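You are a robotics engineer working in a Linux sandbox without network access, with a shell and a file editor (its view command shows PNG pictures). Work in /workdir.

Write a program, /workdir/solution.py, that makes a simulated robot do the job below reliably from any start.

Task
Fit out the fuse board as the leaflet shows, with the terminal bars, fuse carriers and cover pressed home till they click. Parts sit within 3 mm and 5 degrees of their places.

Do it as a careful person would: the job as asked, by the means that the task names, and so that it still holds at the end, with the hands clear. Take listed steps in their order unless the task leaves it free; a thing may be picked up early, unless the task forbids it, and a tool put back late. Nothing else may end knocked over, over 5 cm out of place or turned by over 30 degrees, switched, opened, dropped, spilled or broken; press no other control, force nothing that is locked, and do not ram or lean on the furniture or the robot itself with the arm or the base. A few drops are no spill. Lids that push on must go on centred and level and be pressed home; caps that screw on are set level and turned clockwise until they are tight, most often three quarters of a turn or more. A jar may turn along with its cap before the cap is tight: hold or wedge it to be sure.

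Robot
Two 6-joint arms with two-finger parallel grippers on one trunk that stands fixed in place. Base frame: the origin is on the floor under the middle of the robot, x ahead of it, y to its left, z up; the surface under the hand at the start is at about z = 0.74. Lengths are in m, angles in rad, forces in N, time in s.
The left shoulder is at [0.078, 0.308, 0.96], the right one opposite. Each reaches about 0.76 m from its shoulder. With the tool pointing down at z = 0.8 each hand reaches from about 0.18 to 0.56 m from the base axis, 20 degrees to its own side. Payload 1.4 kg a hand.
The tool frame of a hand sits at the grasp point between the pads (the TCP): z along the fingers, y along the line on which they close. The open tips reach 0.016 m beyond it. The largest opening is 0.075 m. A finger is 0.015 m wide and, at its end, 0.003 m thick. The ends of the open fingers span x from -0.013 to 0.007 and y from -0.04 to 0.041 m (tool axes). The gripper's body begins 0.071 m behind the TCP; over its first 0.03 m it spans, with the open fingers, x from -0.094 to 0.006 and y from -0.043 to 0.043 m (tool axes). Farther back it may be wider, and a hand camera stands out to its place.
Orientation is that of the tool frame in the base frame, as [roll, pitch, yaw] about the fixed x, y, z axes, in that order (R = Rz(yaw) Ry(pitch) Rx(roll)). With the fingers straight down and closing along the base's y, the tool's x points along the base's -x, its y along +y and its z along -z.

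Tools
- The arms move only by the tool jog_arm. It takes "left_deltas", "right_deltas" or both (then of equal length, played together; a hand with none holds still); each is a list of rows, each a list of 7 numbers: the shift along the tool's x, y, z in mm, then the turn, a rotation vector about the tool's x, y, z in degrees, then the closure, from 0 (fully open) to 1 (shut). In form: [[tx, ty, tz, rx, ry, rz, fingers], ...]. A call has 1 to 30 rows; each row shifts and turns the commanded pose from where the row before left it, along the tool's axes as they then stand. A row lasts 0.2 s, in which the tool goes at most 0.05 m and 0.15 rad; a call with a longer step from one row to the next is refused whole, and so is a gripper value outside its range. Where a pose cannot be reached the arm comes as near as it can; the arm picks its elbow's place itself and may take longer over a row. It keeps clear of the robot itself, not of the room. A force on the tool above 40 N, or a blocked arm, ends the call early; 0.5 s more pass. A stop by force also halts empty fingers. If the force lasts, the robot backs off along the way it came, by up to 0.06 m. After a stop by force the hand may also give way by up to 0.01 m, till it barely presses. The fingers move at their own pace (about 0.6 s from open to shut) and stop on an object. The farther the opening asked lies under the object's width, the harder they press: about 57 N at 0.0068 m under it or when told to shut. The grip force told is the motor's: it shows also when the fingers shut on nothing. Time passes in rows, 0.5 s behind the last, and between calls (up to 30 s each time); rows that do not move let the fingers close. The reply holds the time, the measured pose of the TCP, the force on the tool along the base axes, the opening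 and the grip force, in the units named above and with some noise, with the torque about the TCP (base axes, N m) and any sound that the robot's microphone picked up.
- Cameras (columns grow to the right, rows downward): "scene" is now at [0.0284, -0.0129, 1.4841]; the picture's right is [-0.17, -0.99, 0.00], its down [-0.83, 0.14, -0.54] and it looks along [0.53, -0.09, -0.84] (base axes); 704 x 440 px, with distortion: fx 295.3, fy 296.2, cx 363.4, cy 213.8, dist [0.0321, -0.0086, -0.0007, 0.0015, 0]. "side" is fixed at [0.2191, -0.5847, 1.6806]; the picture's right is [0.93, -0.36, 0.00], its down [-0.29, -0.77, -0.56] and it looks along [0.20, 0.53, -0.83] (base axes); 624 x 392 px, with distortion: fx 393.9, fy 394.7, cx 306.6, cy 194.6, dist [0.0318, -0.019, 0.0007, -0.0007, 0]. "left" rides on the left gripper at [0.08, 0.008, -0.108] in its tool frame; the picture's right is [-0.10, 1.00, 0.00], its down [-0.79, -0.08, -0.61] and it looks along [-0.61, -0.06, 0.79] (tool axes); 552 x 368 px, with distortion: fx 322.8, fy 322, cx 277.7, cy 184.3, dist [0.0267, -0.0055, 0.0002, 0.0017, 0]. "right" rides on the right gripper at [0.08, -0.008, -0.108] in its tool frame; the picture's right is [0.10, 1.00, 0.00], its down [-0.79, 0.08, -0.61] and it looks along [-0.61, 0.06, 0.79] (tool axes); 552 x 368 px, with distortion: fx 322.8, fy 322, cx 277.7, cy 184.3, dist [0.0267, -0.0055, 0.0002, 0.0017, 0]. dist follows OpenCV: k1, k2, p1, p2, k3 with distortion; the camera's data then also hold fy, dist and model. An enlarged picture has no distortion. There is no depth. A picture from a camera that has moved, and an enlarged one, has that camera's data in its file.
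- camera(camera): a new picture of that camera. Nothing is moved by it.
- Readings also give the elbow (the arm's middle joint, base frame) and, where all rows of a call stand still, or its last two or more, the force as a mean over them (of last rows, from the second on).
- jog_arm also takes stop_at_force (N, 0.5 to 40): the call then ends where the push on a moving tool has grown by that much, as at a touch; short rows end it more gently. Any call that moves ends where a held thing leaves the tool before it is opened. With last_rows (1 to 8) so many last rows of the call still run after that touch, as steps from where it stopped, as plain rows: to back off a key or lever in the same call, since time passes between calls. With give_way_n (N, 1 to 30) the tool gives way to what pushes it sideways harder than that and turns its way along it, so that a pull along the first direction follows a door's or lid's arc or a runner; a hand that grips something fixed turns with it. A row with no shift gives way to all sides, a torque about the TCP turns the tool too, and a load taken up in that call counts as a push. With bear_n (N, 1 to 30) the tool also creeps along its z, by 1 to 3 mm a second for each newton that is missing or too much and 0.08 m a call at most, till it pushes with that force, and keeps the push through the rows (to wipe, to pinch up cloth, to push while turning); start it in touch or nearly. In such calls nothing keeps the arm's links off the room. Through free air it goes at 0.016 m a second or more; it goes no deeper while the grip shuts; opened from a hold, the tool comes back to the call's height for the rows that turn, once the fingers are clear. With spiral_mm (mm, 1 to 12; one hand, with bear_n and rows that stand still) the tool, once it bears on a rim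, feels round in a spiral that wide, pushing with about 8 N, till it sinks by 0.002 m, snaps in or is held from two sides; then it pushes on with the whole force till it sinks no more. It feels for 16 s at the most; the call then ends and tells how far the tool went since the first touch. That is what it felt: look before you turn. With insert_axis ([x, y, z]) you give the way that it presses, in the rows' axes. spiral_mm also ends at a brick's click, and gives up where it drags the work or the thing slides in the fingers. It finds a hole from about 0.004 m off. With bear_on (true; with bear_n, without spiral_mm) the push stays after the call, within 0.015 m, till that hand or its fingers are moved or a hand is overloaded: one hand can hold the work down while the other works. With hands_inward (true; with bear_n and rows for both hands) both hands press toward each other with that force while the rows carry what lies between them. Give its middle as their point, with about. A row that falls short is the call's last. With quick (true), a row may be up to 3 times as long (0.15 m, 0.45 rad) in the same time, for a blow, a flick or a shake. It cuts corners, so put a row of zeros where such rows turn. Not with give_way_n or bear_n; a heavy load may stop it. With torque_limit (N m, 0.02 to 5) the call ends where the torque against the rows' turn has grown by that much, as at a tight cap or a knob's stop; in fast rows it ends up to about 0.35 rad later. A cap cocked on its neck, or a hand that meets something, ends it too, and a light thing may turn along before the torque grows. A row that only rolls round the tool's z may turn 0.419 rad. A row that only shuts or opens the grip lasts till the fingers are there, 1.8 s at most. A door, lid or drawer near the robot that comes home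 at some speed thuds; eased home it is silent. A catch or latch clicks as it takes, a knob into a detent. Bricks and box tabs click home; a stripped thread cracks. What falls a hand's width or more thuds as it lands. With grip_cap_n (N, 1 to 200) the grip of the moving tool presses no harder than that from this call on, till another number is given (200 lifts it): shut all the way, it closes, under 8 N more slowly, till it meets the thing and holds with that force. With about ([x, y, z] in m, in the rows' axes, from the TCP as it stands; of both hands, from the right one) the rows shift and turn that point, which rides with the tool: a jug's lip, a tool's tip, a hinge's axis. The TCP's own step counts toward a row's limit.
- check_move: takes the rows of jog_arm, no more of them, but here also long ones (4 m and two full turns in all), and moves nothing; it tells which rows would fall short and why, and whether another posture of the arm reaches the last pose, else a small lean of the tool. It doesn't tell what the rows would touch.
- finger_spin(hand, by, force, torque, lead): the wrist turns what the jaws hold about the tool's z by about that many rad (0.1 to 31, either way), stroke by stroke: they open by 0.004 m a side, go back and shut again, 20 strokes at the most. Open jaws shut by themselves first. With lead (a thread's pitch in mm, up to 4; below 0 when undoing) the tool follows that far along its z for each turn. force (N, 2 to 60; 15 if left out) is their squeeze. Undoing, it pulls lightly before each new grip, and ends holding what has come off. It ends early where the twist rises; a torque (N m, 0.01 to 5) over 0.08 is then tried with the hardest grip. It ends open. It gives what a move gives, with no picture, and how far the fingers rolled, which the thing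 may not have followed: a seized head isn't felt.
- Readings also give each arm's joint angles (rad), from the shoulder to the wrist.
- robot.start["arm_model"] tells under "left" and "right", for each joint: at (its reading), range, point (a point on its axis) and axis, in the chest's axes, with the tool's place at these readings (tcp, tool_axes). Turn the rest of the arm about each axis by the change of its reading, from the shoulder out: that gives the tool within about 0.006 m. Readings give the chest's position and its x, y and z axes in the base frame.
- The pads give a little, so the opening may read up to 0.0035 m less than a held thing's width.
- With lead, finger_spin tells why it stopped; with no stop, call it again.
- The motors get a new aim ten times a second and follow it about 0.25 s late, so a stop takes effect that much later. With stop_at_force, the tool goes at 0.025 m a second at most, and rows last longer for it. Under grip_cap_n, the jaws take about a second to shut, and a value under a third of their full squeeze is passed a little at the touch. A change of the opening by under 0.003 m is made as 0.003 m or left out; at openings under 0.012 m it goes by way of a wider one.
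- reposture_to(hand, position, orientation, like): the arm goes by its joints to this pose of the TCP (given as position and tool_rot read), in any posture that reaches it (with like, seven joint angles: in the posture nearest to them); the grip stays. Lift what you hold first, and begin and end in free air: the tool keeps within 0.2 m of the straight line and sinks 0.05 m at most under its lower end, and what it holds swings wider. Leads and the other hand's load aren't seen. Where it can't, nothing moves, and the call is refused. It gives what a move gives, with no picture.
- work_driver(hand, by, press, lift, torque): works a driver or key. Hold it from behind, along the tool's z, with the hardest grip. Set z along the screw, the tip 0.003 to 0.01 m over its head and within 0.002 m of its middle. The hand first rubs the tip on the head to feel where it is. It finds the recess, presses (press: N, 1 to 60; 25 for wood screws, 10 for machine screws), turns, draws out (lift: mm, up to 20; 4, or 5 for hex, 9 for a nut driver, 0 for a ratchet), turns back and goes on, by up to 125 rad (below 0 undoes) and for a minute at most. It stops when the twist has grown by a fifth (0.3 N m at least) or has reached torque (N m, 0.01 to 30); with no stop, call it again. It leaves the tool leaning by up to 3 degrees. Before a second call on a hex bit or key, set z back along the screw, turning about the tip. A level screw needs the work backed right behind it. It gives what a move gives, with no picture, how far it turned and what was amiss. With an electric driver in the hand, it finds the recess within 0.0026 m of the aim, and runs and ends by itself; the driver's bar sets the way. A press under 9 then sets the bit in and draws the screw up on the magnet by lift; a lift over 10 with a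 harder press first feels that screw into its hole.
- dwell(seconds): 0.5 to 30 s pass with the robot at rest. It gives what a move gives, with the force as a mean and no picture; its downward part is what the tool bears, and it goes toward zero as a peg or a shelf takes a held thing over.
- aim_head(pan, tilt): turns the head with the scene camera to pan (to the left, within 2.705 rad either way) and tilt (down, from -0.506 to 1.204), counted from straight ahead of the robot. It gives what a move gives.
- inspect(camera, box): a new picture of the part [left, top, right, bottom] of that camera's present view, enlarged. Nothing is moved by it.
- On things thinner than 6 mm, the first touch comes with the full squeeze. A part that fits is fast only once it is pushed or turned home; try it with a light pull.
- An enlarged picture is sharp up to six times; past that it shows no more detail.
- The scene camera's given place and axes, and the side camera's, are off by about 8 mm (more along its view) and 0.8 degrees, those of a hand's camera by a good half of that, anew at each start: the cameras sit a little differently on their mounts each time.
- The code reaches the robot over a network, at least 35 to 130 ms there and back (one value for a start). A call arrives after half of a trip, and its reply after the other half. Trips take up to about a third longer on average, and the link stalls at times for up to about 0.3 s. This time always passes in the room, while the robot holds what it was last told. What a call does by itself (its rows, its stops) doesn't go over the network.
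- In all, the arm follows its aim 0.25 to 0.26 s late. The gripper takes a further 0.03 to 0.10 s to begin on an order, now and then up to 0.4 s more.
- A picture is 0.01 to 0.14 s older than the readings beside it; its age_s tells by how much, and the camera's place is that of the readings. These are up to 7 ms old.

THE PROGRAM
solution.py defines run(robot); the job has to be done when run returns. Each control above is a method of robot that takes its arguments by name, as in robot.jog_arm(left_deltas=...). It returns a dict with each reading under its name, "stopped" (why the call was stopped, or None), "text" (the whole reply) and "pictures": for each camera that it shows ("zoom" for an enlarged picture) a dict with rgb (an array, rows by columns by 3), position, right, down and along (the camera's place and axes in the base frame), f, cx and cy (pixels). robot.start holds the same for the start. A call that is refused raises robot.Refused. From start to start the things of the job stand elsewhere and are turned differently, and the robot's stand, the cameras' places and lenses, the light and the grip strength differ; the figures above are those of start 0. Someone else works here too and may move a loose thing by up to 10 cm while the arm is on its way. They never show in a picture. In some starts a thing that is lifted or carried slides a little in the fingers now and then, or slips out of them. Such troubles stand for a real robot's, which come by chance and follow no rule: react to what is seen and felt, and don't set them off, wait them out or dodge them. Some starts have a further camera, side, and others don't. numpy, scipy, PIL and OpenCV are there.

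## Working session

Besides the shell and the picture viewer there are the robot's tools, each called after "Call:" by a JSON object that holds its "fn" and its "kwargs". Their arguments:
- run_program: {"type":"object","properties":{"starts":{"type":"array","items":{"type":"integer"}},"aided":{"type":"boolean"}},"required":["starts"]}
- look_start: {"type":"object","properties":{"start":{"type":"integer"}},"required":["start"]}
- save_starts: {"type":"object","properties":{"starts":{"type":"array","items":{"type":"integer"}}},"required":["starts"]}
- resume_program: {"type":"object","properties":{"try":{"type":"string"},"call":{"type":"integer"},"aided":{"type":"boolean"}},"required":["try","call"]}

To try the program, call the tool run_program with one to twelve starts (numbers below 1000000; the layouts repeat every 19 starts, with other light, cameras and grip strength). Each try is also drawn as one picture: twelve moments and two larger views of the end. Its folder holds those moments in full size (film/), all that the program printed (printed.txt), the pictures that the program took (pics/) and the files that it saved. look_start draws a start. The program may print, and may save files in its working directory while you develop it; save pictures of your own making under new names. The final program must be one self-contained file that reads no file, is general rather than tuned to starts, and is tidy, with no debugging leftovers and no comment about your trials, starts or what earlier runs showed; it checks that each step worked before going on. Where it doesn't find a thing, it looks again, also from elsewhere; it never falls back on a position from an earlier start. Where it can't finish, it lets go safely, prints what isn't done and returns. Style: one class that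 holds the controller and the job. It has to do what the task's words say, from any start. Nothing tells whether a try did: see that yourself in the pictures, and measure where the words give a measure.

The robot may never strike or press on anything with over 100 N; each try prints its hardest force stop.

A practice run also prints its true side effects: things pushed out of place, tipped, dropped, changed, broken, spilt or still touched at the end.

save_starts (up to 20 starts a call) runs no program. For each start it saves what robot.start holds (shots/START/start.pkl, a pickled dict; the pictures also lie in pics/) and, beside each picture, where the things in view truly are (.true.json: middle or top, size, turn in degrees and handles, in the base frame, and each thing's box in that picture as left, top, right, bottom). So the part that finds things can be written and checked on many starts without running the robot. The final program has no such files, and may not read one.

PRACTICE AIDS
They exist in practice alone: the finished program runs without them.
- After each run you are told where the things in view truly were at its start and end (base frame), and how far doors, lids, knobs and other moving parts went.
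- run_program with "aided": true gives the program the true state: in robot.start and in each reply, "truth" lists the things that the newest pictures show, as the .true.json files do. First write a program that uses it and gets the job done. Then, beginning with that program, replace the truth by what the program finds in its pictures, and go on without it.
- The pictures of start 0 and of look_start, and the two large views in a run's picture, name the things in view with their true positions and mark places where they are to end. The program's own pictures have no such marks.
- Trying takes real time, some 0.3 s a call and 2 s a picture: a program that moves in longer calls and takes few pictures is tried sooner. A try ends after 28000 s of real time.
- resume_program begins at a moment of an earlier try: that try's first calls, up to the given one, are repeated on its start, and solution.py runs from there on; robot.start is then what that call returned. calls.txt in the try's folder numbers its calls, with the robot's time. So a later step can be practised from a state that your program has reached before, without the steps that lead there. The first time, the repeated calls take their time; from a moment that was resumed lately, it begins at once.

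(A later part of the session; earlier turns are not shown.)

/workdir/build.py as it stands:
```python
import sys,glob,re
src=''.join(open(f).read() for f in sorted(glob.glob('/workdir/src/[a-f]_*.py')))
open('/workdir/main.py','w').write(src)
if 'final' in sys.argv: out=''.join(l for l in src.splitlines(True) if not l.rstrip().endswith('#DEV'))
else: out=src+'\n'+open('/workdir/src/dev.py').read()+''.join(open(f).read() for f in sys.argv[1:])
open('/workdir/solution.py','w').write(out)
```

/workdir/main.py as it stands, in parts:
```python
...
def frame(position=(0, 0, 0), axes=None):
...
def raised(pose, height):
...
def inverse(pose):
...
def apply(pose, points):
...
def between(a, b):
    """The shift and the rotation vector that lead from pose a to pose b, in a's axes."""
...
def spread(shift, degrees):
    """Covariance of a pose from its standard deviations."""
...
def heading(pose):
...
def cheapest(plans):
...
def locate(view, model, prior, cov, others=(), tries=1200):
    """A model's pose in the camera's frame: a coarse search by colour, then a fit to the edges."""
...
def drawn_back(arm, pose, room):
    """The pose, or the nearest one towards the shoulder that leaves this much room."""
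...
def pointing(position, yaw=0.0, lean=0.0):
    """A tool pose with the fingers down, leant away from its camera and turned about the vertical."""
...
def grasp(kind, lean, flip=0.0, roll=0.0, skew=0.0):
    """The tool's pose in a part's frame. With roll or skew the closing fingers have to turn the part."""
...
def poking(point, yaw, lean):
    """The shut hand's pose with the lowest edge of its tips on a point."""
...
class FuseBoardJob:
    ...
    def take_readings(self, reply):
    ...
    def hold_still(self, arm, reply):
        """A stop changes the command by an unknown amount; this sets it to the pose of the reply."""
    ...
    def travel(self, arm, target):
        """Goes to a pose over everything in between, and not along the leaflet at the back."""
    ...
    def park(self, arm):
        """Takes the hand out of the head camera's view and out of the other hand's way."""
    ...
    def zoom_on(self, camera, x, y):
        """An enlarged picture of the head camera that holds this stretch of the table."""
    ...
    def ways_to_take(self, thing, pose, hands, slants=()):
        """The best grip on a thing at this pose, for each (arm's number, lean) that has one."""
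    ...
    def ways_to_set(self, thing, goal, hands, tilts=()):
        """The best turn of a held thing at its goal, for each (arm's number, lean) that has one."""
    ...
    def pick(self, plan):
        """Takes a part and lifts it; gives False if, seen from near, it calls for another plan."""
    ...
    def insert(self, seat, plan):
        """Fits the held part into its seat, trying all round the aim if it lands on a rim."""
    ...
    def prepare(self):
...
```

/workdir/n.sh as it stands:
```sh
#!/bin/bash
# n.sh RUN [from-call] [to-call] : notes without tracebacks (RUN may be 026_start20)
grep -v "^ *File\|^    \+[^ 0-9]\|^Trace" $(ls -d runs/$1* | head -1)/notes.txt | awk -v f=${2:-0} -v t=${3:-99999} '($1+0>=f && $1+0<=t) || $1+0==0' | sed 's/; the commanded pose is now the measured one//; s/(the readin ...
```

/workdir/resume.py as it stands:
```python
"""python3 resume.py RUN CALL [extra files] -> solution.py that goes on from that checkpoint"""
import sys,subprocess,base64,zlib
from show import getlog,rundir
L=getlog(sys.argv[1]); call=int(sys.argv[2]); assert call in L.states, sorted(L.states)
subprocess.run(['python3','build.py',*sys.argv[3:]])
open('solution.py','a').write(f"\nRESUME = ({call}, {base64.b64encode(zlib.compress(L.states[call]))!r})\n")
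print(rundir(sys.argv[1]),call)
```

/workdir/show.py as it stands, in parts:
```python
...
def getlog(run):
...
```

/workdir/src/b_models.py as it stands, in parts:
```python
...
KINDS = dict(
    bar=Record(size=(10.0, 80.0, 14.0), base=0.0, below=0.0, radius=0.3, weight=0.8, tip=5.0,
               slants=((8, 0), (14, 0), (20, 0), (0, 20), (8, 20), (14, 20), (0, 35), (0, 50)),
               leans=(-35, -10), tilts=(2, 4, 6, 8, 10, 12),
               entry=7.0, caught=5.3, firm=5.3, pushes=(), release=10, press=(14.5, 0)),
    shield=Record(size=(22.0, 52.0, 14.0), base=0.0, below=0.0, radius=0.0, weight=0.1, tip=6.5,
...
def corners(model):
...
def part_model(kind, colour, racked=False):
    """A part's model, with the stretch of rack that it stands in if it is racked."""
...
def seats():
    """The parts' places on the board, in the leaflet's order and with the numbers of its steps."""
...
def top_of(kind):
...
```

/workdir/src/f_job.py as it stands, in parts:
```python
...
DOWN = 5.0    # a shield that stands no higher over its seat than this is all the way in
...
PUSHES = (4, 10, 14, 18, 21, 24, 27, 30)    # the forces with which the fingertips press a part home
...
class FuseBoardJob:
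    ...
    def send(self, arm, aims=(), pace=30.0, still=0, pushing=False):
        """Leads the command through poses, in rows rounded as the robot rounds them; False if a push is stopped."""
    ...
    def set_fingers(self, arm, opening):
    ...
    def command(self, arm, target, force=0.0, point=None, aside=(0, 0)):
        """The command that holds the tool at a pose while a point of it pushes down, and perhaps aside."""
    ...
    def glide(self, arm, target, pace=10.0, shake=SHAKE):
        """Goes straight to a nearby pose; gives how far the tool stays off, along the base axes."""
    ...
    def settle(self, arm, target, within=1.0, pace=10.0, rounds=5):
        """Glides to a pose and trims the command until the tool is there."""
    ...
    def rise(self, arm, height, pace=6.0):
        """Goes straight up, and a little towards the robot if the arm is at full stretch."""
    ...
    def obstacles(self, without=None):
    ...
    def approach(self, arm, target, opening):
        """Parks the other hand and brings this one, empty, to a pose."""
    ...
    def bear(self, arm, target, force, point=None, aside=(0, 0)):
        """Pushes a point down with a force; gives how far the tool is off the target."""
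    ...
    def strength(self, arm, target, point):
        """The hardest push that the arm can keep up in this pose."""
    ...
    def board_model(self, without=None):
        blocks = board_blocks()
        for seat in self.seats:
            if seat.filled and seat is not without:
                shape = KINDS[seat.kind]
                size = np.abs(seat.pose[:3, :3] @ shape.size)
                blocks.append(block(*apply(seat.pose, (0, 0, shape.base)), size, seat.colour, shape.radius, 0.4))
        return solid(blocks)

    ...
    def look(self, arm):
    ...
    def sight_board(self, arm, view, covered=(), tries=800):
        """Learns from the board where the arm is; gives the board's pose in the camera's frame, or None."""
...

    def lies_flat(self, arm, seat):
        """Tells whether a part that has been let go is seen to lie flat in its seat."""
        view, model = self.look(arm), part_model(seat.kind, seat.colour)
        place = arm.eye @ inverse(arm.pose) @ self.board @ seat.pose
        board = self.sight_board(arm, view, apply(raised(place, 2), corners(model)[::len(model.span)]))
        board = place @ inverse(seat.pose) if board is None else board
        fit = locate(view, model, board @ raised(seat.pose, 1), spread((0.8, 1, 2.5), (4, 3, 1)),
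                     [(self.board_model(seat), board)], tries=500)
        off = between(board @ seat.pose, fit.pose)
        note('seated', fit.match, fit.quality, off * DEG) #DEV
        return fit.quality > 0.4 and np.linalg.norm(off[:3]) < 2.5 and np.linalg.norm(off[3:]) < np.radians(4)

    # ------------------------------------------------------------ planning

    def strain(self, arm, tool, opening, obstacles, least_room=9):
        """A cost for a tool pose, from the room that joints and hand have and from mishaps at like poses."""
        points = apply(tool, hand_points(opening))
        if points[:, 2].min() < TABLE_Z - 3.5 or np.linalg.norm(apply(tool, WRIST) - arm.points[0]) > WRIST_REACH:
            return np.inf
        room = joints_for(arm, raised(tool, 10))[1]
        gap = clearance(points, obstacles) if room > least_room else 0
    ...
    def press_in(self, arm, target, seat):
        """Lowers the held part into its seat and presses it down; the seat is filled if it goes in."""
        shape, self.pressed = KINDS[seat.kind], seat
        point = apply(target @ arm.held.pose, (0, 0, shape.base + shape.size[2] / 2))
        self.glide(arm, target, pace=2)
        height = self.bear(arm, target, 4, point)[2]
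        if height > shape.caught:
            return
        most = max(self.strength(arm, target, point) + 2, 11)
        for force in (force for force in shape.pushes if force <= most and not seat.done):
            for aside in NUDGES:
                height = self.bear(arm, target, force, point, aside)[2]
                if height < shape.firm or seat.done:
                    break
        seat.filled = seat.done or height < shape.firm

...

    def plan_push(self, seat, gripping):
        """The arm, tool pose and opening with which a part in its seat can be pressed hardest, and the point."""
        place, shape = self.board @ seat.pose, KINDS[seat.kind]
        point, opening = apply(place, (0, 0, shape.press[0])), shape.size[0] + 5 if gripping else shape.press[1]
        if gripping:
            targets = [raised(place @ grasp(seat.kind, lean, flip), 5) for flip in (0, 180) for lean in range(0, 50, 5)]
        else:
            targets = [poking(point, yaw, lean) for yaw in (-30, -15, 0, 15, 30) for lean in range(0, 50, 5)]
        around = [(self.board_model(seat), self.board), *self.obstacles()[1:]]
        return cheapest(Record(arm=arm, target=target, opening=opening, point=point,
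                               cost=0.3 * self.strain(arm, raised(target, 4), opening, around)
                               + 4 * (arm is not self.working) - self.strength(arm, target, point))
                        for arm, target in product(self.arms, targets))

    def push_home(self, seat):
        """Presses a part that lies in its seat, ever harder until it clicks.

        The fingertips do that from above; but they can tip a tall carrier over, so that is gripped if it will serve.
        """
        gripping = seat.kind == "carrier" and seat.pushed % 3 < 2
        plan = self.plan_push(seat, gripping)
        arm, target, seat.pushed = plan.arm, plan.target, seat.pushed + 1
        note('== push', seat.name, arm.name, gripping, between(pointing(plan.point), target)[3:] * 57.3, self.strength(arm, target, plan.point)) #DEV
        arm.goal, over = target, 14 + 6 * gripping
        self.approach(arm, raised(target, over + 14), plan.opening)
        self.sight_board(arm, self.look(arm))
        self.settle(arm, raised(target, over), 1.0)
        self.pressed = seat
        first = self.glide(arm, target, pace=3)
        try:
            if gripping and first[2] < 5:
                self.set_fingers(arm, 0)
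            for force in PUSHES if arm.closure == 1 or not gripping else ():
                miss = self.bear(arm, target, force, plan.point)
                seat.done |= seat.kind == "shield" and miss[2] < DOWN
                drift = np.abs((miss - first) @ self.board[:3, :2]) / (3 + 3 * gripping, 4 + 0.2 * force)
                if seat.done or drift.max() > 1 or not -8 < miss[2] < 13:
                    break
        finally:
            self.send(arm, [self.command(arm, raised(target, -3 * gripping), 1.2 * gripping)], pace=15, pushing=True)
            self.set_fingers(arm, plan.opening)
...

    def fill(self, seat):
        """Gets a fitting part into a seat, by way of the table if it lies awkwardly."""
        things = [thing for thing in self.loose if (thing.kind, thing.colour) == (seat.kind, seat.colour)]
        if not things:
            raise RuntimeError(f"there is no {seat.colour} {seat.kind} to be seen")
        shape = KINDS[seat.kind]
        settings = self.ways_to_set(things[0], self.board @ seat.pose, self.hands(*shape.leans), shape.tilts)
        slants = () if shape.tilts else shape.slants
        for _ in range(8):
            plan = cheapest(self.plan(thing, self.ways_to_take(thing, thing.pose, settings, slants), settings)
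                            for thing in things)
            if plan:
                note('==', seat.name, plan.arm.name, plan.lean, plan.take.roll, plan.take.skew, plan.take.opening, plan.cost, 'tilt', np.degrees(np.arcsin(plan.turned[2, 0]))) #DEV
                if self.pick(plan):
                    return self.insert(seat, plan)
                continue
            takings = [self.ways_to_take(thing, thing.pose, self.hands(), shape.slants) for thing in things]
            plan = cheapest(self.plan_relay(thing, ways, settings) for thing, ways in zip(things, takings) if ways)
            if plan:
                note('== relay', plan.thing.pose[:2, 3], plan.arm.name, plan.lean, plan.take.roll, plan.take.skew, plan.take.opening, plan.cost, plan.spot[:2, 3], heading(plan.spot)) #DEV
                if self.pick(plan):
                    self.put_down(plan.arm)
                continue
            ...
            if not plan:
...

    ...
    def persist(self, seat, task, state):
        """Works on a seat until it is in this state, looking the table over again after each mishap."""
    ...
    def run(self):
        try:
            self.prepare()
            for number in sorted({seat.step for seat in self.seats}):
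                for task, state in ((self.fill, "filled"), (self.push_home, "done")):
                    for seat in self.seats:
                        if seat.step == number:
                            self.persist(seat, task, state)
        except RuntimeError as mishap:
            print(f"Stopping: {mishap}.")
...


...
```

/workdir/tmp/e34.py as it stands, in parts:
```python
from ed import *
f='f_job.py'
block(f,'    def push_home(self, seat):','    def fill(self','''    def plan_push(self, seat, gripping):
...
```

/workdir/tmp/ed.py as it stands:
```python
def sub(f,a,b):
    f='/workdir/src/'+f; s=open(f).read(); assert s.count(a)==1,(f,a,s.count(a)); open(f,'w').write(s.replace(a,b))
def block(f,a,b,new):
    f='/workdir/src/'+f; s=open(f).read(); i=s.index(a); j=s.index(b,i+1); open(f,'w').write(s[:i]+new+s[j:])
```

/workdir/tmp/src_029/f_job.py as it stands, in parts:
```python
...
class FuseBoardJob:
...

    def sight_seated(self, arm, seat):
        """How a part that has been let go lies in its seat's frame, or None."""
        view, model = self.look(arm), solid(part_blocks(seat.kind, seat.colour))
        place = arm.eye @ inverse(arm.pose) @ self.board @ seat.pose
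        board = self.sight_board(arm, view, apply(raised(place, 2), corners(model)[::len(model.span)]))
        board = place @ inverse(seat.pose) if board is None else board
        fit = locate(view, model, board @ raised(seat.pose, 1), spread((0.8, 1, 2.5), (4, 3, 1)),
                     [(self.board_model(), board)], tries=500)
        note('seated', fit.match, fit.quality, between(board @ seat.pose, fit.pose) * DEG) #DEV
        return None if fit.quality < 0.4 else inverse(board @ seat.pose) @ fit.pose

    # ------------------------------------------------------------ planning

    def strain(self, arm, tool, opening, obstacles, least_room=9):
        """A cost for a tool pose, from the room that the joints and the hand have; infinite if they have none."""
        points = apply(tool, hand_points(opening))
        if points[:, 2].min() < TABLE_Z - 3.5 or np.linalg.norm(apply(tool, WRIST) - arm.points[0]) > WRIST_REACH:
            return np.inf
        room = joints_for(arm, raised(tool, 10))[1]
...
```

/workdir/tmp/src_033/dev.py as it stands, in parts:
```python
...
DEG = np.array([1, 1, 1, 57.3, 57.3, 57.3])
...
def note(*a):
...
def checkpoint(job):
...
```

```bash
cd /workdir/tmp && cat > e35.py <<'EOF'
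from ed import *
block('f_job.py','    def lies_flat(self','    # ------------------------------------------------------------ planning','''    def sight_seated(self, arm, seat):
        """The pose, in its seat's frame, of a part that has been let go there; None if it is not made out."""
        view, model = self.look(arm), part_model(seat.kind, seat.colour)
        place = arm.eye @ inverse(arm.pose) @ self.board @ seat.pose
        board = self.sight_board(arm, view, apply(raised(place, 2), corners(model)[::len(model.span)]))
        board = place @ inverse(seat.pose) if board is None else board
        for doubt in spread((0.8, 1, 2.5), (4, 3, 1)), spread((3, 1.5, 2.5), (4, 9, 1)):
            fit = locate(view, model, board @ raised(seat.pose, 1), doubt, [(self.board_model(seat), board)], tries=500)
            note('seated', fit.match, fit.quality, between(board @ seat.pose, fit.pose) * DEG) #DEV
            if fit.quality > 0.4:
                return inverse(board @ seat.pose) @ fit.pose
        return None

    def lies_flat(self, arm, seat):
        pose = self.sight_seated(arm, seat)
        return pose is not None and np.linalg.norm(pose[:3, 3]) < 2.5 and pose[2, 2] > np.cos(np.radians(4))

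''')
block('f_job.py','    def plan_push(self','    def fill(self','''    def plan_push(self, seat, gripping):
        """The arm, tool pose and opening with which a part in its seat can be pressed hardest, and the point."""
        place, shape = self.board @ seat.pose, KINDS[seat.kind]
        point, leans = apply(place, (0, 0, shape.press[0])), range(0, 50, 5)
        if gripping:
            ways = [(raised(place @ grasp(seat.kind, lean, flip), 5), shape.size[0] + slack)
                    for lean, flip, slack in product(leans, (0, 180), (16, 6))]
        else:
            ways = [(poking(point, yaw, lean), shape.press[1]) for lean, yaw in product(leans, (-30, -15, 0, 15, 30))]
        around = [(self.board_model(seat), self.board), *self.obstacles()[1:]]
        return cheapest(Record(arm=arm, target=target, opening=opening, point=point,
                               cost=0.3 * self.strain(arm, raised(target, 4), opening, around) - 0.1 * opening
                               + 4 * (arm is not self.working) - self.strength(arm, target, point))
                        for arm, (target, opening) in product(self.arms, ways))

    def push_home(self, seat):
        """Presses a part that lies in its seat, ever harder until it clicks.

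        The fingertips do that from above; but they can tip a tall carrier over, so that is gripped if it will serve.
        """
        gripping = seat.kind == "carrier" and seat.pushed % 3 < 2
        plan = self.plan_push(seat, gripping)
        arm, target, seat.pushed = plan.arm, plan.target, seat.pushed + 1
        note('== push', seat.name, arm.name, gripping, plan.opening, between(pointing(plan.point), target)[3:] * 57.3, self.strength(arm, target, plan.point)) #DEV
        arm.goal, over = target, 14 + 6 * gripping
        self.approach(arm, raised(target, over + 14), plan.opening)
        pose = self.sight_seated(arm, seat)
        if seat.kind == "carrier" and pose is not None:
            target = frame(self.board[:3, 0] * apply(pose, (0, 0, top_of(seat.kind)))[0]) @ target
        self.settle(arm, raised(target, over), 1.0)
        self.pressed = seat
        first = self.glide(arm, target, pace=3)
        note('down', first) #DEV
        most = min(1.4 * self.strength(arm, target, plan.point) + 2, PUSHES[-1]) * (first[2] < 5 or not gripping)
        try:
            if gripping and most:
                self.set_fingers(arm, 0)
            for force in (force for force in PUSHES if force <= most):
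                miss = self.bear(arm, target, force, plan.point)
                seat.done |= seat.kind == "shield" and miss[2] < DOWN
                drift = np.abs((miss - first) @ self.board[:3, :2]) / (3 + 5 * gripping, 4 + 0.2 * force)
                if seat.done or drift.max() > 1 or not -8 < miss[2] < 13:
                    break
        finally:
            self.send(arm, [self.command(arm, raised(plan.target, -3 * gripping), 1.2 * gripping)], pace=15, pushing=True)
            self.set_fingers(arm, plan.opening)
        self.rise(arm, over + 11, pace=4)
        self.lies_flat(arm, seat) #DEV
        if not seat.done:
            raise RuntimeError(f"the {seat.name} does not click")

''')
sub('f_job.py','''            for number in sorted({seat.step for seat in self.seats}):
                for task, state in ((self.fill, "filled"), (self.push_home, "done")):
                    for seat in self.seats:
                        if seat.step == number:
                            self.persist(seat, task, state)
''','''            for seat in self.seats:
                self.persist(seat, self.fill, "filled")
                self.persist(seat, self.push_home, "done")
''')
sub('f_job.py','most = max(self.strength(arm, target, point) + 2, 11)','most = max(1.25 * self.strength(arm, target, point), 11)')
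EOF
python3 e35.py && cd .. && grep -n checkpoint runs/033_start89/notes.txt | sed -n 9,16p; grep -n "checkpoint\|==" runs/031_start77/notes.txt | sed -n 20,40p; python3 resume.py 033_start89 432
```

```text
201: 266   558 checkpoint
251: 311   638 checkpoint
302: 356   721 checkpoint
322: 380   766 checkpoint
345: 406   813 checkpoint
367: 432   858 checkpoint
391: 462   924 checkpoint
414: 486   974 checkpoint
346: 409   808 == blue shield of way 4 left 15 0 0 36.00 18.76
369: 437   853 checkpoint
370: 437   853 == push green shield of way 1 left [0.0 -10.0 0.0] 20.34
376: 448   869 checkpoint
377: 448   869 == red shield of way 5 left 35 0 -15 40.00 39.26
397: 475   913 checkpoint
398: 475   913 == yellow shield of way 6 left 25 0 0 36.00 23.76
417: 501   958 checkpoint
418: 501   958 == white shield of way 7 left 30 0 0 36.00 26.26
439: 527  1003 checkpoint
440: 527  1003 == blue shield of way 8 left 35 0 0 36.00 28.76
461: 553  1046 checkpoint
462: 553  1046 == green carrier of way 1 right 52 0 0 34.00 40.29
484: 582  1108 checkpoint
485: 582  1108 == red carrier of way 2 right 48 0 0 34.00 36.54
506: 607  1157 checkpoint
507: 607  1157 == white carrier of way 3 right 40 0 0 34.00 28.03
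537: 642  1224 checkpoint
538: 642  1224 == blue carrier of way 4 right 35 0 0 34.00 24.28
560: 668  1277 checkpoint
561: 668  1277 == push green carrier of way 1 left [0.0 -20.0 0.0] 20.37
/workdir/runs/033_start89 432
```

Call:
{"fn": "resume_program", "kwargs": {"try": "033_start89", "call": 432}}

```text
start 89: the program ran to its end; ended at 1642 s after 391 calls; force stops 0; side effects: none; picture: runs/035_start89/film.png
truly, at the start (base frame, m): green fuse shield middle [0.466, 0.294, 0.747], turned -74.0 degrees; red fuse shield middle [0.586, 0.337, 0.747], turned -88.0 degrees; white fuse shield middle [0.391, 0.362, 0.747], turned -106.0 degrees; blue fuse shield middle [0.392, 0.253, 0.747], turned -122.0 degrees; red fuse shield middle [0.465, 0.214, 0.747], turned -100.0 degrees; yellow fuse shield middle [0.485, 0.386, 0.747], turned -116.0 degrees; white fuse shield middle [0.587, 0.389, 0.747], turned -95.0 degrees; blue fuse shield middle [0.564, 0.22, 0.747], turned -89.0 degrees; green fuse carrier middle [0.372, -0.409, 0.767], turned -105.0 degrees; red fuse carrier middle [0.412, -0.258, 0.767], turned -105.0 degrees; white fuse carrier middle [0.476, -0.329, 0.767], turned -105.0 degrees; blue fuse carrier middle [0.386, -0.359, 0.767], turned -105.0 degrees; red fuse carrier middle [0.45, -0.429, 0.767], turned -105.0 degrees; yellow fuse carrier middle [0.489, -0.278, 0.767], turned -105.0 degrees; white fuse carrier middle [0.399, -0.309, 0.767], turned -105.0 degrees; blue fuse carrier middle [0.463, -0.379, 0.767], turned -105.0 degrees
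truly, at the end (base frame, m): green fuse shield middle [0.528, 0.128, 0.788], turned -90.0 degrees; red fuse shield middle [0.528, 0.016, 0.788], turned -90.0 degrees; white fuse shield middle [0.528, 0.072, 0.788], turned -90.0 degrees; blue fuse shield middle [0.528, 0.044, 0.788], turned -90.0 degrees; red fuse shield middle [0.528, 0.1, 0.788], turned -90.0 degrees; yellow fuse shield middle [0.528, -0.012, 0.788], turned -90.0 degrees; white fuse shield middle [0.528, -0.04, 0.788], turned -90.0 degrees; blue fuse shield middle [0.528, -0.068, 0.788], turned -90.0 degrees; green fuse carrier middle [0.528, 0.129, 0.797], turned -90.0 degrees; red fuse carrier middle [0.528, 0.101, 0.796], turned -90.0 degrees; white fuse carrier middle [0.528, -0.039, 0.796], turned -90.0 degrees; blue fuse carrier middle [0.528, 0.045, 0.797], turned -90.0 degrees; red fuse carrier middle [0.528, 0.017, 0.796], turned -90.0 degrees; yellow fuse carrier middle [0.528, -0.011, 0.796], turned -90.0 degrees; white fuse carrier middle [0.528, 0.073, 0.796], turned -90.0 degrees; blue fuse carrier middle [0.528, -0.067, 0.796], turned -90.0 degrees
white carrier of way 7: the right arm cannot reach [518. -19. 842.]
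white carrier of way 7: the right arm cannot reach [517. -19. 847.]
white carrier of way 7: the right arm cannot reach [520. -19. 847.]
white carrier of way 7: the right arm cannot reach [518. -17. 847.]
white carrier of way 7: the right arm cannot reach [518. -21. 847.]
white carrier of way 7: the right arm cannot reach [515. -19. 847.]
white carrier of way 7: the right arm cannot reach [522. -19. 847.]
white carrier of way 7: the right arm cannot reach [516. -17. 847.]
white carrier of way 7: the right arm cannot reach [516. -21. 847.]
white carrier of way 7: the right arm cannot reach [520. -17. 847.]
white carrier of way 7: the right arm cannot reach [520. -21. 847.]
white carrier of way 7: the right arm cannot reach [518. -19. 847.]
white carrier of way 7: the white carrier of way 7 is not in
cover: the left arm was stopped: stopped in row 5 (left hand): the held thing left the tool; the commanded pose is now the measured one
cover: the cover is not in
The fuse board is fitted out.
```

```bash
cd /workdir && python3 tmp/carstat.py 035 carrier cover | cut -c1-220; grep -n "way 7" runs/035_start89/notes.txt | head -3; grep "checkpoint" runs/035_start89/notes.txt | tr '\n' ' '
```

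```text
t89 1 right 52: 4(9) 11(4) BLK 15(3) S q0.91 z3.1 p-1.4 r-0.4
t89 push 1 left True 36 [-0.0 -10.0 -0: S q0.97 z2.3 p-0.7 r-0.1 4(1) 10(3) 14(4) 18(1)* S q1.00 z0.2 p-1.6 r-1.3
t89 2 right 44: 4(6) 11(5) 15(0)* S q0.86 z0.6 p-1.9 r1.0
t89 3 right 40: 4(12) 11(6) 15(6) BLK 19(1)* S q0.77 z0.1 p-0.6 r0.4
t89 4 right 35: 4(18,y6,x6) 4(10) 11(6) 15(4) 19(2)* S q0.72 z0.9 p-0.9 r0.2
t89 5 right 30: 4(11) 11(5) 15(5) 19(2)* S q0.78 z-0.2 p0.7 r0.6
t89 6 right 25: 4(7) 11(5) 15(1)* S q0.83 z-0.4 p1.1 r0.4
t89 7 right 20: !arm cannot reach !carrier of way 2(1)
t89 7 right 30: 4(7) 11(6) 15(2)* S q1.00 z-0.2 p-1.1 r0.2
t89 8 right 15: 4(9) 11(6) 15(6) 19(2)* S q0.97 z-0.3 p-0.6 r0.6
t89 cover left 25: FRC !arm was stopped: !is not in
t89 cover left 25: 4(2) 9(2) 14(2) 19(2)* S q0.96 z-0.2 p-1.5 r0.8
193: 640  1284 == white carrier of way 7 right 20 0 0 34.00 16.61 tilt 0.00
221: 678  1348 MISHAP the white carrier of way 7 is not in
228: 694  1383 == white carrier of way 7 right 30 0 0 34.00 36.78 tilt 0.00
 433   859 checkpoint  464   925 checkpoint  485   972 checkpoint  514  1033 checkpoint  545  1094 checkpoint  587  1179 checkpoint  613  1232 checkpoint  640  1284 checkpoint  694  1383 checkpoint  720  1435 checkpoint  747  1486 checkpoint  795  1579 checkpoint 
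```

View /workdir/runs/035_start89/film.png

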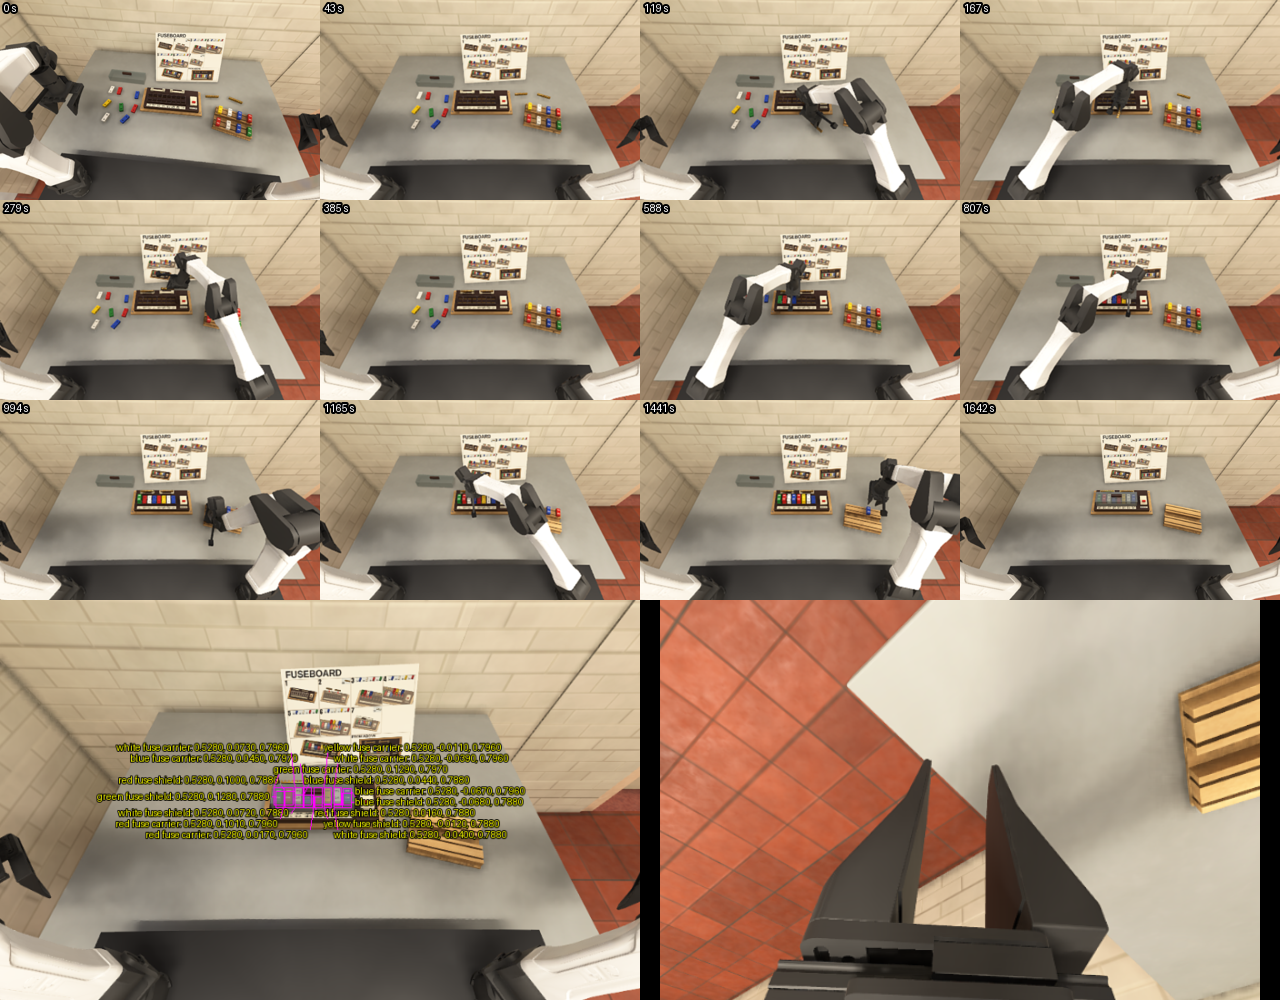

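```bash
cd /workdir && ./n.sh 035_start89 640 660 | head -24; echo ...; ./n.sh 035_start89 747 800 | head -50
```

```text
 640  1284 checkpoint
 640  1284 == white carrier of way 7 right 20 0 0 34.00 16.61 tilt 0.00
 644  1290 loose 0.83 1.00 [-2.6 -1.2 -1.6 0.1 0.0 -0.0]
 645  1293   settle [-0.3 0.9 0.8]
 646  1293 loose 0.84 1.00 [-0.8 -0.4 0.7 -0.1 0.0 -0.1]
 647  1297   settle [1.0 0.1 2.6]
 648  1298 gripped [1.0 0.1 2.6] 19.10
 652  1308   settle [-0.4 -1.0 -0.5]
 653  1308 held 0.85 0.80 [-0.2 -0.9 0.6 -0.7 0.0 -0.1]
 653  1308 held 0.86 0.91 [-0.3 -0.6 1.6 2.6 0.1 0.0]
 653  1308 board 0.87 0.70 [0.3 -0.3 0.3 0.1 0.0 0.1] [0.1 0.1 0.1 0.1 0.1 0.0]
 654  1312   settle [-1.1 -1.0 -1.4]
 655  1313   settle [-0.8 -0.6 -2.5]
 656  1313 held 0.83 0.61 [-0.3 -0.8 0.7 -0.2 0.1 -0.0]
 656  1313 held 0.86 0.84 [-0.2 -0.1 2.6 6.8 -0.1 -0.0]
 656  1313 board 0.88 0.72 [-0.3 0.3 0.1 -0.1 -0.0 0.0] [0.1 0.1 0.1 0.1 0.1 0.0]
 656  1313 off [0.2 -0.3 23.5]
 656  1313 mishap the right arm cannot reach [518. -19. 842.]
 657  1317 mishap the right arm cannot reach [517. -19. 847.]
 658  1318 mishap the right arm cannot reach [520. -19. 847.]
...
 747  1486 checkpoint
 747  1486 == relay [685.3 330.6] left 40 0 0 74.50 54.02 [470.0 360.0] -90.00
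 753  1504 loose 0.85 0.96 [-2.5 -1.4 -3.3 0.2 0.1 0.6]
 754  1507   settle [-1.6 1.2 -5.6]
 755  1508   settle [-2.0 1.7 -5.6]
 756  1510   settle [-0.3 1.5 -1.1]
 757  1510 loose 0.84 0.97 [0.2 -0.3 0.4 0.0 0.1 -0.1]
 758  1514   settle [-0.5 1.1 -0.3]
 759  1516   settle [-0.2 0.9 0.8]
 760  1518 gripped [-0.2 0.9 0.8] 59.30
 765  1529   settle [-4.4 0.6 -4.2]
 766  1531   settle [-5.0 -0.4 -5.8]
 767  1533   settle [-3.2 0.3 -4.0]
 768  1534   settle [-2.1 -1.0 -2.5]
 770  1538 bear 2 [0.0 0.0] [-1.8 1.0 1.3] [-0.8 -0.6 0.3] [0.1 1.2 -0.3] None
 771  1539 eased [-0.7 -0.3 -0.5]
 773  1544 == cover left 25 0 0 74.50 10.00 tilt 0.00
 776  1546 loose 0.87 0.90 [0.6 -1.9 0.6 -0.0 0.0 -0.0]
 777  1548   settle [-1.4 1.6 -2.0]
 778  1550   settle [-0.6 1.3 -1.9]
 779  1550 loose 0.85 0.90 [-0.2 0.6 -0.8 -0.0 -0.0 -0.1]
 780  1554   settle [-1.6 0.2 -2.2]
 781  1556   settle [-1.5 0.5 -2.0]
 782  1558   settle [-1.4 0.8 -2.0]
 783  1560   settle [-1.3 0.5 -1.9]
 784  1561 gripped [-1.3 0.5 -1.9] 59.30
 787  1566 TEXT stopped in row 5 (left hand): the held thing left the tool
 788  1567 mishap the left arm was stopped: stopped in row 5 (left hand): the held thing left the tool
 789  1569 MISHAP the cover is not in
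 794  1576 stock 1 [] []
 794  1576 survey 1
 795  1579 checkpoint
 795  1579 == cover left 25 0 0 74.50 50.00 tilt 0.00
 798  1586 loose 0.87 0.89 [-0.2 1.8 0.8 0.0 -0.0 0.2]
 799  1588   settle [-0.4 0.5 0.7]
 800  1588 loose 0.85 0.90 [-0.1 -0.6 -0.9 0.0 -0.0 -0.1]
```

```bash
cd /workdir && ./n.sh 033_start90 70 125 | grep -v "settle\|board\|held\|loose" | head -30; cat > tmp/calls.py <<'EOF'
import sys; sys.path.insert(0,'/workdir')
from show import *
L=getlog(sys.argv[1]); a,b=int(sys.argv[2]),int(sys.argv[3]); h=sys.argv[4]
for n,name,k,r in L.calls:
    if a<=n<=b:
        rows=k.get(h+'_deltas'); print(n,name,len(rows) if rows else '', round(r['clock'],1), np.round(np.array(r[h+'_position'])*1000), round(r[h+'_opening']*1000,1), r[h+'_grip_force'], r.get('stopped'), r.get('heard'))
EOF
python3 tmp/calls.py 035_start89 783 790 left; python3 - <<'EOF'
import sys; sys.path.insert(0,'/workdir')
from show import *
L=getlog('035_start89')
for c in (747,795):
    s=pickle.loads(L.states[c]); print([(t.kind,t.pose[:3,3].round(),round(heading(t.pose))) for t in s['loose']])
EOF
```

```text
  76   177 off [0.5 1.6 13.3]
  78   183 bear 4 [0.0 0.0] [-3.3 0.8 3.2] [0.3 1.0 1.8] [0.4 0.0 0.7] False
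  79   184 eased [0.4 -0.4 0.8]
  82   188 seated 0.77 0.86 [-0.0 -0.3 2.0 0.2 -0.1 -0.2]
  83   190 checkpoint
  83   190 == relay [654.0 -429.5] right 30 14 0 26.00 111.14 [405.0 -120.0] 0.00
  94   219 gripped [-0.6 0.8 0.8] 9.00
 102   240 bear 2 [0.0 0.0] [-1.0 -0.1 1.0] [0.9 0.1 2.6] [0.2 0.1 -0.1] None
 103   241 eased [1.4 -0.3 2.0]
 105   245 == terminal bar 2 right -30 0 0 24.00 41.88 tilt -6.00
 111   258 gripped [-0.1 1.2 1.6] 9.50
 116   265 MISHAP the terminal bar 2 is not in
 122   272 stock 18 [] []
 122   272 survey 18
 123   290 checkpoint
 123   290 == terminal bar 2 right -20 0 0 24.00 62.10 tilt -8.00
783 jog_arm 6 1559.5 [476. 340. 804.] 74.5 0.0 None None
784 jog_arm 3 1560.9 [476. 340. 804.] 59.3 59.3 None None
785 jog_arm 7 1562.9 [473. 340. 821.] 59.3 59.0 None None
786 jog_arm 3 1564.2 [467. 339. 883.] 59.3 58.9 None None
787 jog_arm 20 1566.2 [500. 292. 896.] 0.0 41.3 stopped in row 5 (left hand): the held thing left the tool; the commanded pose is now the measured one None
788 reposture_to  1567.0 [500. 292. 896.] 0.0 41.1 None None
789 jog_arm 6 1568.9 [502. 292. 923.] 0.0 41.6 None None
790 jog_arm 5 1570.5 [502. 291. 951.] 0.0 41.1 None None
[('cover', array([685., 331., 740.]), 87)]
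[('cover', array([439., 347., 740.]), 108)]
```

```bash
cd /workdir && grep -l "left the tool" runs/*/notes.txt; grep -h "left the tool" runs/*/notes.txt | grep TEXT; for f in runs/02[69]*/notes.txt runs/03[135]*/notes.txt; do echo -n "$(echo $f | cut -d/ -f2):$(grep -c gripped $f) "; done; echo; cat > tmp/slid.py <<'EOF'
import glob,re,sys
import numpy as np
for f in sorted(glob.glob('/workdir/runs/03[135]*/notes.txt')):
    name=None; rows=[]
    for l in list(open(f))+['0 0 == end']:
        w=l.split()
        if ' == ' in l:
            if rows:
                a=np.array(rows)
                if (np.abs(a[:,3:5])>2.6).any() or (np.abs(a[:,5])>4).any(): print(f.split('/')[-2],name,' | '.join(' '.join(f'{v:g}' for v in r[1:6]) for r in a[:6]))
            name=' '.join(w[3:9]); rows=[]
        elif len(w)>2 and w[2]=='held':
            v=[float(x) for x in re.findall(r'\[(.*?)\]',l)[0].split()]
            if float(w[4])>.75: rows.append([float(w[3]),float(w[4])]+v)
EOF
python3 tmp/slid.py | cut -c1-230
```

```text
runs/029_start57/notes.txt
runs/033_start90/notes.txt
runs/035_start89/notes.txt
 254   566 TEXT stopped in row 12 (right hand): the held thing left the tool; the commanded pose is now the measured one
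 114   262 TEXT stopped in row 5 (right hand): the held thing left the tool; the commanded pose is now the measured one
 787  1566 TEXT stopped in row 5 (left hand): the held thing left the tool; the commanded pose is now the measured one
026_start20:3 026_start21:0 026_start22:0 026_start23:0 026_start24:2 026_start25:0 026_start26:0 026_start27:0 029_start57:4 029_start58:16 029_start61:16 029_start64:19 029_start66:16 029_start69:23 029_start73:1 029_start75:3 031_start76:22 031_start77:16 031_start78:28 031_start80:3 031_start83:3 031_start84:3 033_start85:23 033_start86:22 033_start87:22 033_start88:21 033_start89:15 033_start90:4 035_start89:12 
031_start76 terminal bar 2 right 35 -20 0.93 -0 -1.3 -2.4 -0.1 | 0.84 -0.1 0.6 -0.3 0.1 | 0.82 -0.2 1.1 -0.4 0.3 | 0.89 -0.1 1 -0.1 1.5 | 0.87 -0.3 1.1 -0.2 1.5 | 0.89 0 1.7 -0.1 3.1
031_start76 red carrier of way 2 right 0.92 -0.6 -0.1 3.4 0 | 0.97 -0.5 0.4 3.2 -0.2
031_start76 white carrier of way 7 right 0.82 -0.2 -0.2 0.5 -0.4 | 0.91 -0 -1.9 3.5 2.7 | 0.97 -0.3 0.1 0.1 -0.3
031_start77 terminal bar 2 right 35 -14 0.95 0.3 -4.8 0.1 -1 | 0.76 0 -4.1 -0.1 -0.8 | 0.76 -0 -1.4 -0.5 1.6 | 0.81 0 -3.7 -0.2 -0.3 | 0.95 0.1 -4.2 -0.1 -0.3 | 0.87 0.2 -3.5 -0.3 0
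031_start77 red shield of way 5 left 0.95 -0.1 2.4 0.2 -0.2 | 1 0.1 2.9 0.1 -0.1 | 1 0.1 2.8 0.1 -0.3
031_start77 red carrier of way 2 right 0.98 -0.3 0.5 2.4 -0.7 | 1 -0.2 -0.3 2.8 -0.4
031_start78 terminal bar 2 right 35 14 0.84 0.2 -1.1 -2.8 -0.5
031_start78 terminal bar 2 right 35 20 0.91 0 -4 -2.2 -0.4
031_start78 terminal bar 2 right 35 20 0.77 -0.2 -2.2 -1.1 3.2 | 0.85 -0 -4.3 -2 -0.6 | 0.76 -0.2 -1.2 -2.2 2.6 | 0.9 0.1 -2.9 -2.1 3.6 | 0.82 -0.1 0.3 -0.1 0 | 0.88 0.1 -0.1 0.4 0.5
031_start78 relay [666.7 -373.6] right 48 0 0.92 0.2 2.7 -1.4 -0.1
031_start78 green carrier of way 1 right 0.81 0 3 -0.9 5 | 0.81 -0.1 2.5 -0.8 5.1 | 0.81 0.2 2.4 -0.9 4.8 | 0.76 0.3 1.1 -0.2 5.7 | 0.83 -0 4.2 -1.4 4.6 | 0.88 0 3.1 -1 5
031_start78 white carrier of way 3 right 0.76 0 -0.8 -2.4 -4.1 | 0.78 -0 -0.6 -0.6 0.4
031_start80 terminal bar 2 right 35 -20 0.95 -0.1 -2.9 -2.1 -2.1 | 0.76 -0.1 -2 -2.5 -1.8 | 0.77 -0.1 -1.3 -2.3 -0.9 | 0.84 -0.4 1.4 -2.4 4.2 | 0.84 -0.1 -0.5 -2.7 1.5 | 0.96 0.1 0.4 -2.3 6.4
033_start85 terminal bar 1 left -25 0 0.76 0.4 0.6 1.2 -0.6 | 0.86 0.1 0.8 4.2 -0 | 0.81 0.1 0 0.3 0.2 | 0.81 0.1 0 0.4 0.2
033_start85 red shield of way 2 left 0.78 0.2 0.3 0.6 1.5 | 0.81 0.1 -0.2 -0.2 -1.9 | 0.86 0.1 -0.2 0 -1.5 | 0.81 0.2 -0.2 -0.2 -1.9 | 0.78 0.2 0.2 0.7 1.4 | 0.78 0.1 -0.5 0.1 -2
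033_start85 green carrier of way 1 right 0.98 -0.6 -0.7 1.4 0.4 | 0.96 -0.4 -2.3 2.2 1.5 | 0.98 -0.6 -0.9 1.4 0.3 | 0.93 -0.4 -2.7 2.3 1.7
033_start85 red carrier of way 2 right 0.98 -0.3 -1 1.2 0.1 | 0.98 -0.3 -2.6 1.6 -0.4 | 0.79 -0.5 -1.2 1.4 0.3 | 0.84 -0.5 -3 1.8 -0.3 | 0.98 -0.4 -1.3 1.4 0.1 | 0.98 -0.4 -2.1 1.6 -0.2
033_start86 terminal bar 1 left -20 0 0.91 0 -1.7 -0.3 0.4 | 0.87 -0.2 7.3 -0.5 -5.2 | 0.77 0 -1.6 -0 1.2
033_start86 yellow shield of way 6 left 1 0.2 0.2 -0.2 -0.2 | 0.94 -0 -3.1 -5.8 -16.5 | 0.97 0.1 0.3 0.1 0.8 | 0.91 0 -2.9 -6.1 -16.7
033_start86 white carrier of way 3 right 0.9 -0.5 -1.2 1.1 -0.6 | 0.85 -0.4 -2.4 1.6 -1.1 | 0.87 -0.6 -0.5 1 -0.5 | 0.79 -0.5 -1.9 -0.2 -5.1
033_start87 white carrier of way 3 right 0.88 -0.1 -0.4 -0.3 -0.7 | 0.9 -0.1 -0.5 -0.3 -0.8 | 0.91 -0.1 -1.1 0.1 -1.4 | 0.82 -0 -2 -1.2 -5.9
033_start87 cover left 25 0 0 74.50 0.87 0 -2.4 -2.2 1.5 | 0.95 -0 1.3 -5.7 0.3 | 0.87 0 -2.4 -2.2 1.5 | 0.92 0.1 -1.2 -1.9 3.2 | 0.87 0 -2.4 -2.2 1.5 | 0.95 0.2 1.1 -5.7 0.2
033_start88 green carrier of way 1 right 0.89 -0.1 0.5 1 -0.3 | 0.97 -0.3 2.9 1.1 1.1 | 0.89 -0.1 0.5 1 -0.4 | 0.94 -0.3 3.5 1 1.2 | 0.86 -0.1 0.6 1 -0.4 | 0.95 -0.2 2.9 1.3 1.5
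033_start89 blue shield of way 4 left 1 0.1 0.2 -0.1 0.4 | 0.93 0.1 -2 -4.2 -12.8 | 0.98 0.1 0.4 -0.2 0.6 | 0.82 0.1 0.2 1.1 3 | 1 0.1 0.3 -0.2 0.5 | 1 0.2 0.6 -0.4 0.8
033_start89 red shield of way 5 left 0.93 0.2 0.3 0.5 1.2 | 0.87 0.1 -1.1 -1.9 -7 | 1 0.2 0.3 0.1 0.6 | 1 0.2 0.4 -0 0.7 | 0.87 0.2 0.2 0.4 0.8 | 0.88 0.1 0 1.3 2.2
033_start89 green carrier of way 1 right 0.96 -0.3 -1.7 2.2 -0.6 | 0.9 -0.2 -3 1.1 -3.7 | 0.97 -0.4 -0.3 1.8 -0.6 | 0.97 -0.3 -1.7 3.2 2.6
033_start89 red carrier of way 2 right 0.96 -0.3 0.1 2.5 0.5 | 0.97 -0.3 -1.3 2.8 0.1 | 0.81 -0.3 -0 2.5 0.6
033_start89 white carrier of way 3 right 0.78 -0.2 -1.9 0 -4.9
033_start90 terminal bar 1 left -30 0 0.85 -0 -0 -0.8 0 | 0.85 -0.2 -1.4 -0.1 -5.1 | 0.8 0.1 0.1 -0.9 0.6 | 0.79 0.2 0.3 -0.9 1.6
035_start89 green carrier of way 1 right 0.9 -0.3 -0.3 1.7 -0.6 | 1 -0.2 -1.7 3.2 2.7 | 0.92 -0.4 -0.3 1.7 -0.5 | 0.95 -0.3 -1.6 3.1 2.7
035_start89 white carrier of way 7 right 0.8 -0.2 -0.9 0.6 -0.7 | 0.91 -0.3 -0.6 1.6 2.6 | 0.84 -0.2 -0.1 2.6 6.8
```

```bash
cd /workdir && ./n.sh 029_start57 240 256 | grep -v "settle\|board\|held\|loose" | tail -8; cat > tmp/s_drop.py <<'EOF'

def script(job):
    rng = np.random.default_rng(int(abs(job.arms[0].read[0, 3] * 100)))
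    job.prepare()
    real = job.robot
    class Dropper:
        Refused = real.Refused; count = None
        def __getattr__(s, name): return getattr(real, name)
        def jog_arm(s, **k):
            (key, rows), = k.items()
            if s.count is not None and len(rows) > 6:
                arm = job.working; arm.closure = float(1 - (arm.opening + 5) / 75)
                rows = rows[:s.count + 5]
                for row in rows[s.count:]: row[6] = arm.closure
                s.count = None
                reply = real.jog_arm(**{key: rows}); job.take_readings(reply); job.hold_still(arm, reply); raise RuntimeError('dropped')
            return real.jog_arm(**k)
    job.robot = Dropper()
    order = [0, 1, 2, 4, 5, 7, 9, 10, 11, 12, 13, 14, 15, 16, 17]
    dropped = []
    for n in order:
        seat = job.seats[n]; shape = KINDS[seat.kind]
        things = [t for t in job.loose if (t.kind, t.colour) == (seat.kind, seat.colour)]
        try:
            hands = job.hands(-35, 52) if seat.kind == 'bar' else job.ways_to_set(things[0], job.board @ seat.pose, job.hands(*shape.leans), shape.tilts)
            ways = [(w.cost + 0.3 * abs(h[1]), i, h, w) for i, t in enumerate(things) for h, w in job.ways_to_take(t, t.pose, hands).items()]
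            if not ways: note('no way', seat.name); continue
            _, i, h, w = min(ways, key=lambda w: w[0]); arm = job.arms[h[0]]
            plan = Record(thing=things[i], arm=arm, lean=h[1], take=w, spot=None)
            if not job.pick(plan): continue
            job.robot.count = int(rng.integers(0, 5))
            note('== drop', seat.name, things[i].pose[:2, 3], h, job.robot.count)
            job.travel(arm, drawn_back(arm, raised(job.board @ seat.pose @ inverse(arm.held.pose), 40), 9))
        except RuntimeError as e:
            note('  ', e, job.working.pose[:3, 3]); job.working.held = None; job.robot.count = None
            job.set_fingers(job.working, 40)
    for arm in job.arms: job.park(arm)
    for y in (-340, 0, 340): job.zoom_on(job.head, (290, 810), (y - 240, y + 240))
    job.send(job.arms[0], still=1); checkpoint(job); note('checkpoint')
EOF
python3 build.py tmp/s_drop.py
```

```text
 246   548 off [-0.7 0.4 16.9 -0.5 -0.8 0.6]
 253   563 bear 4 (0, 0) [-2.2 -3.5 8.7] [-1.3 -1.1 14.3] [1.5 0.8 -0.0] True
 253   563 MISHAP the terminal bar 2 does not go in
```

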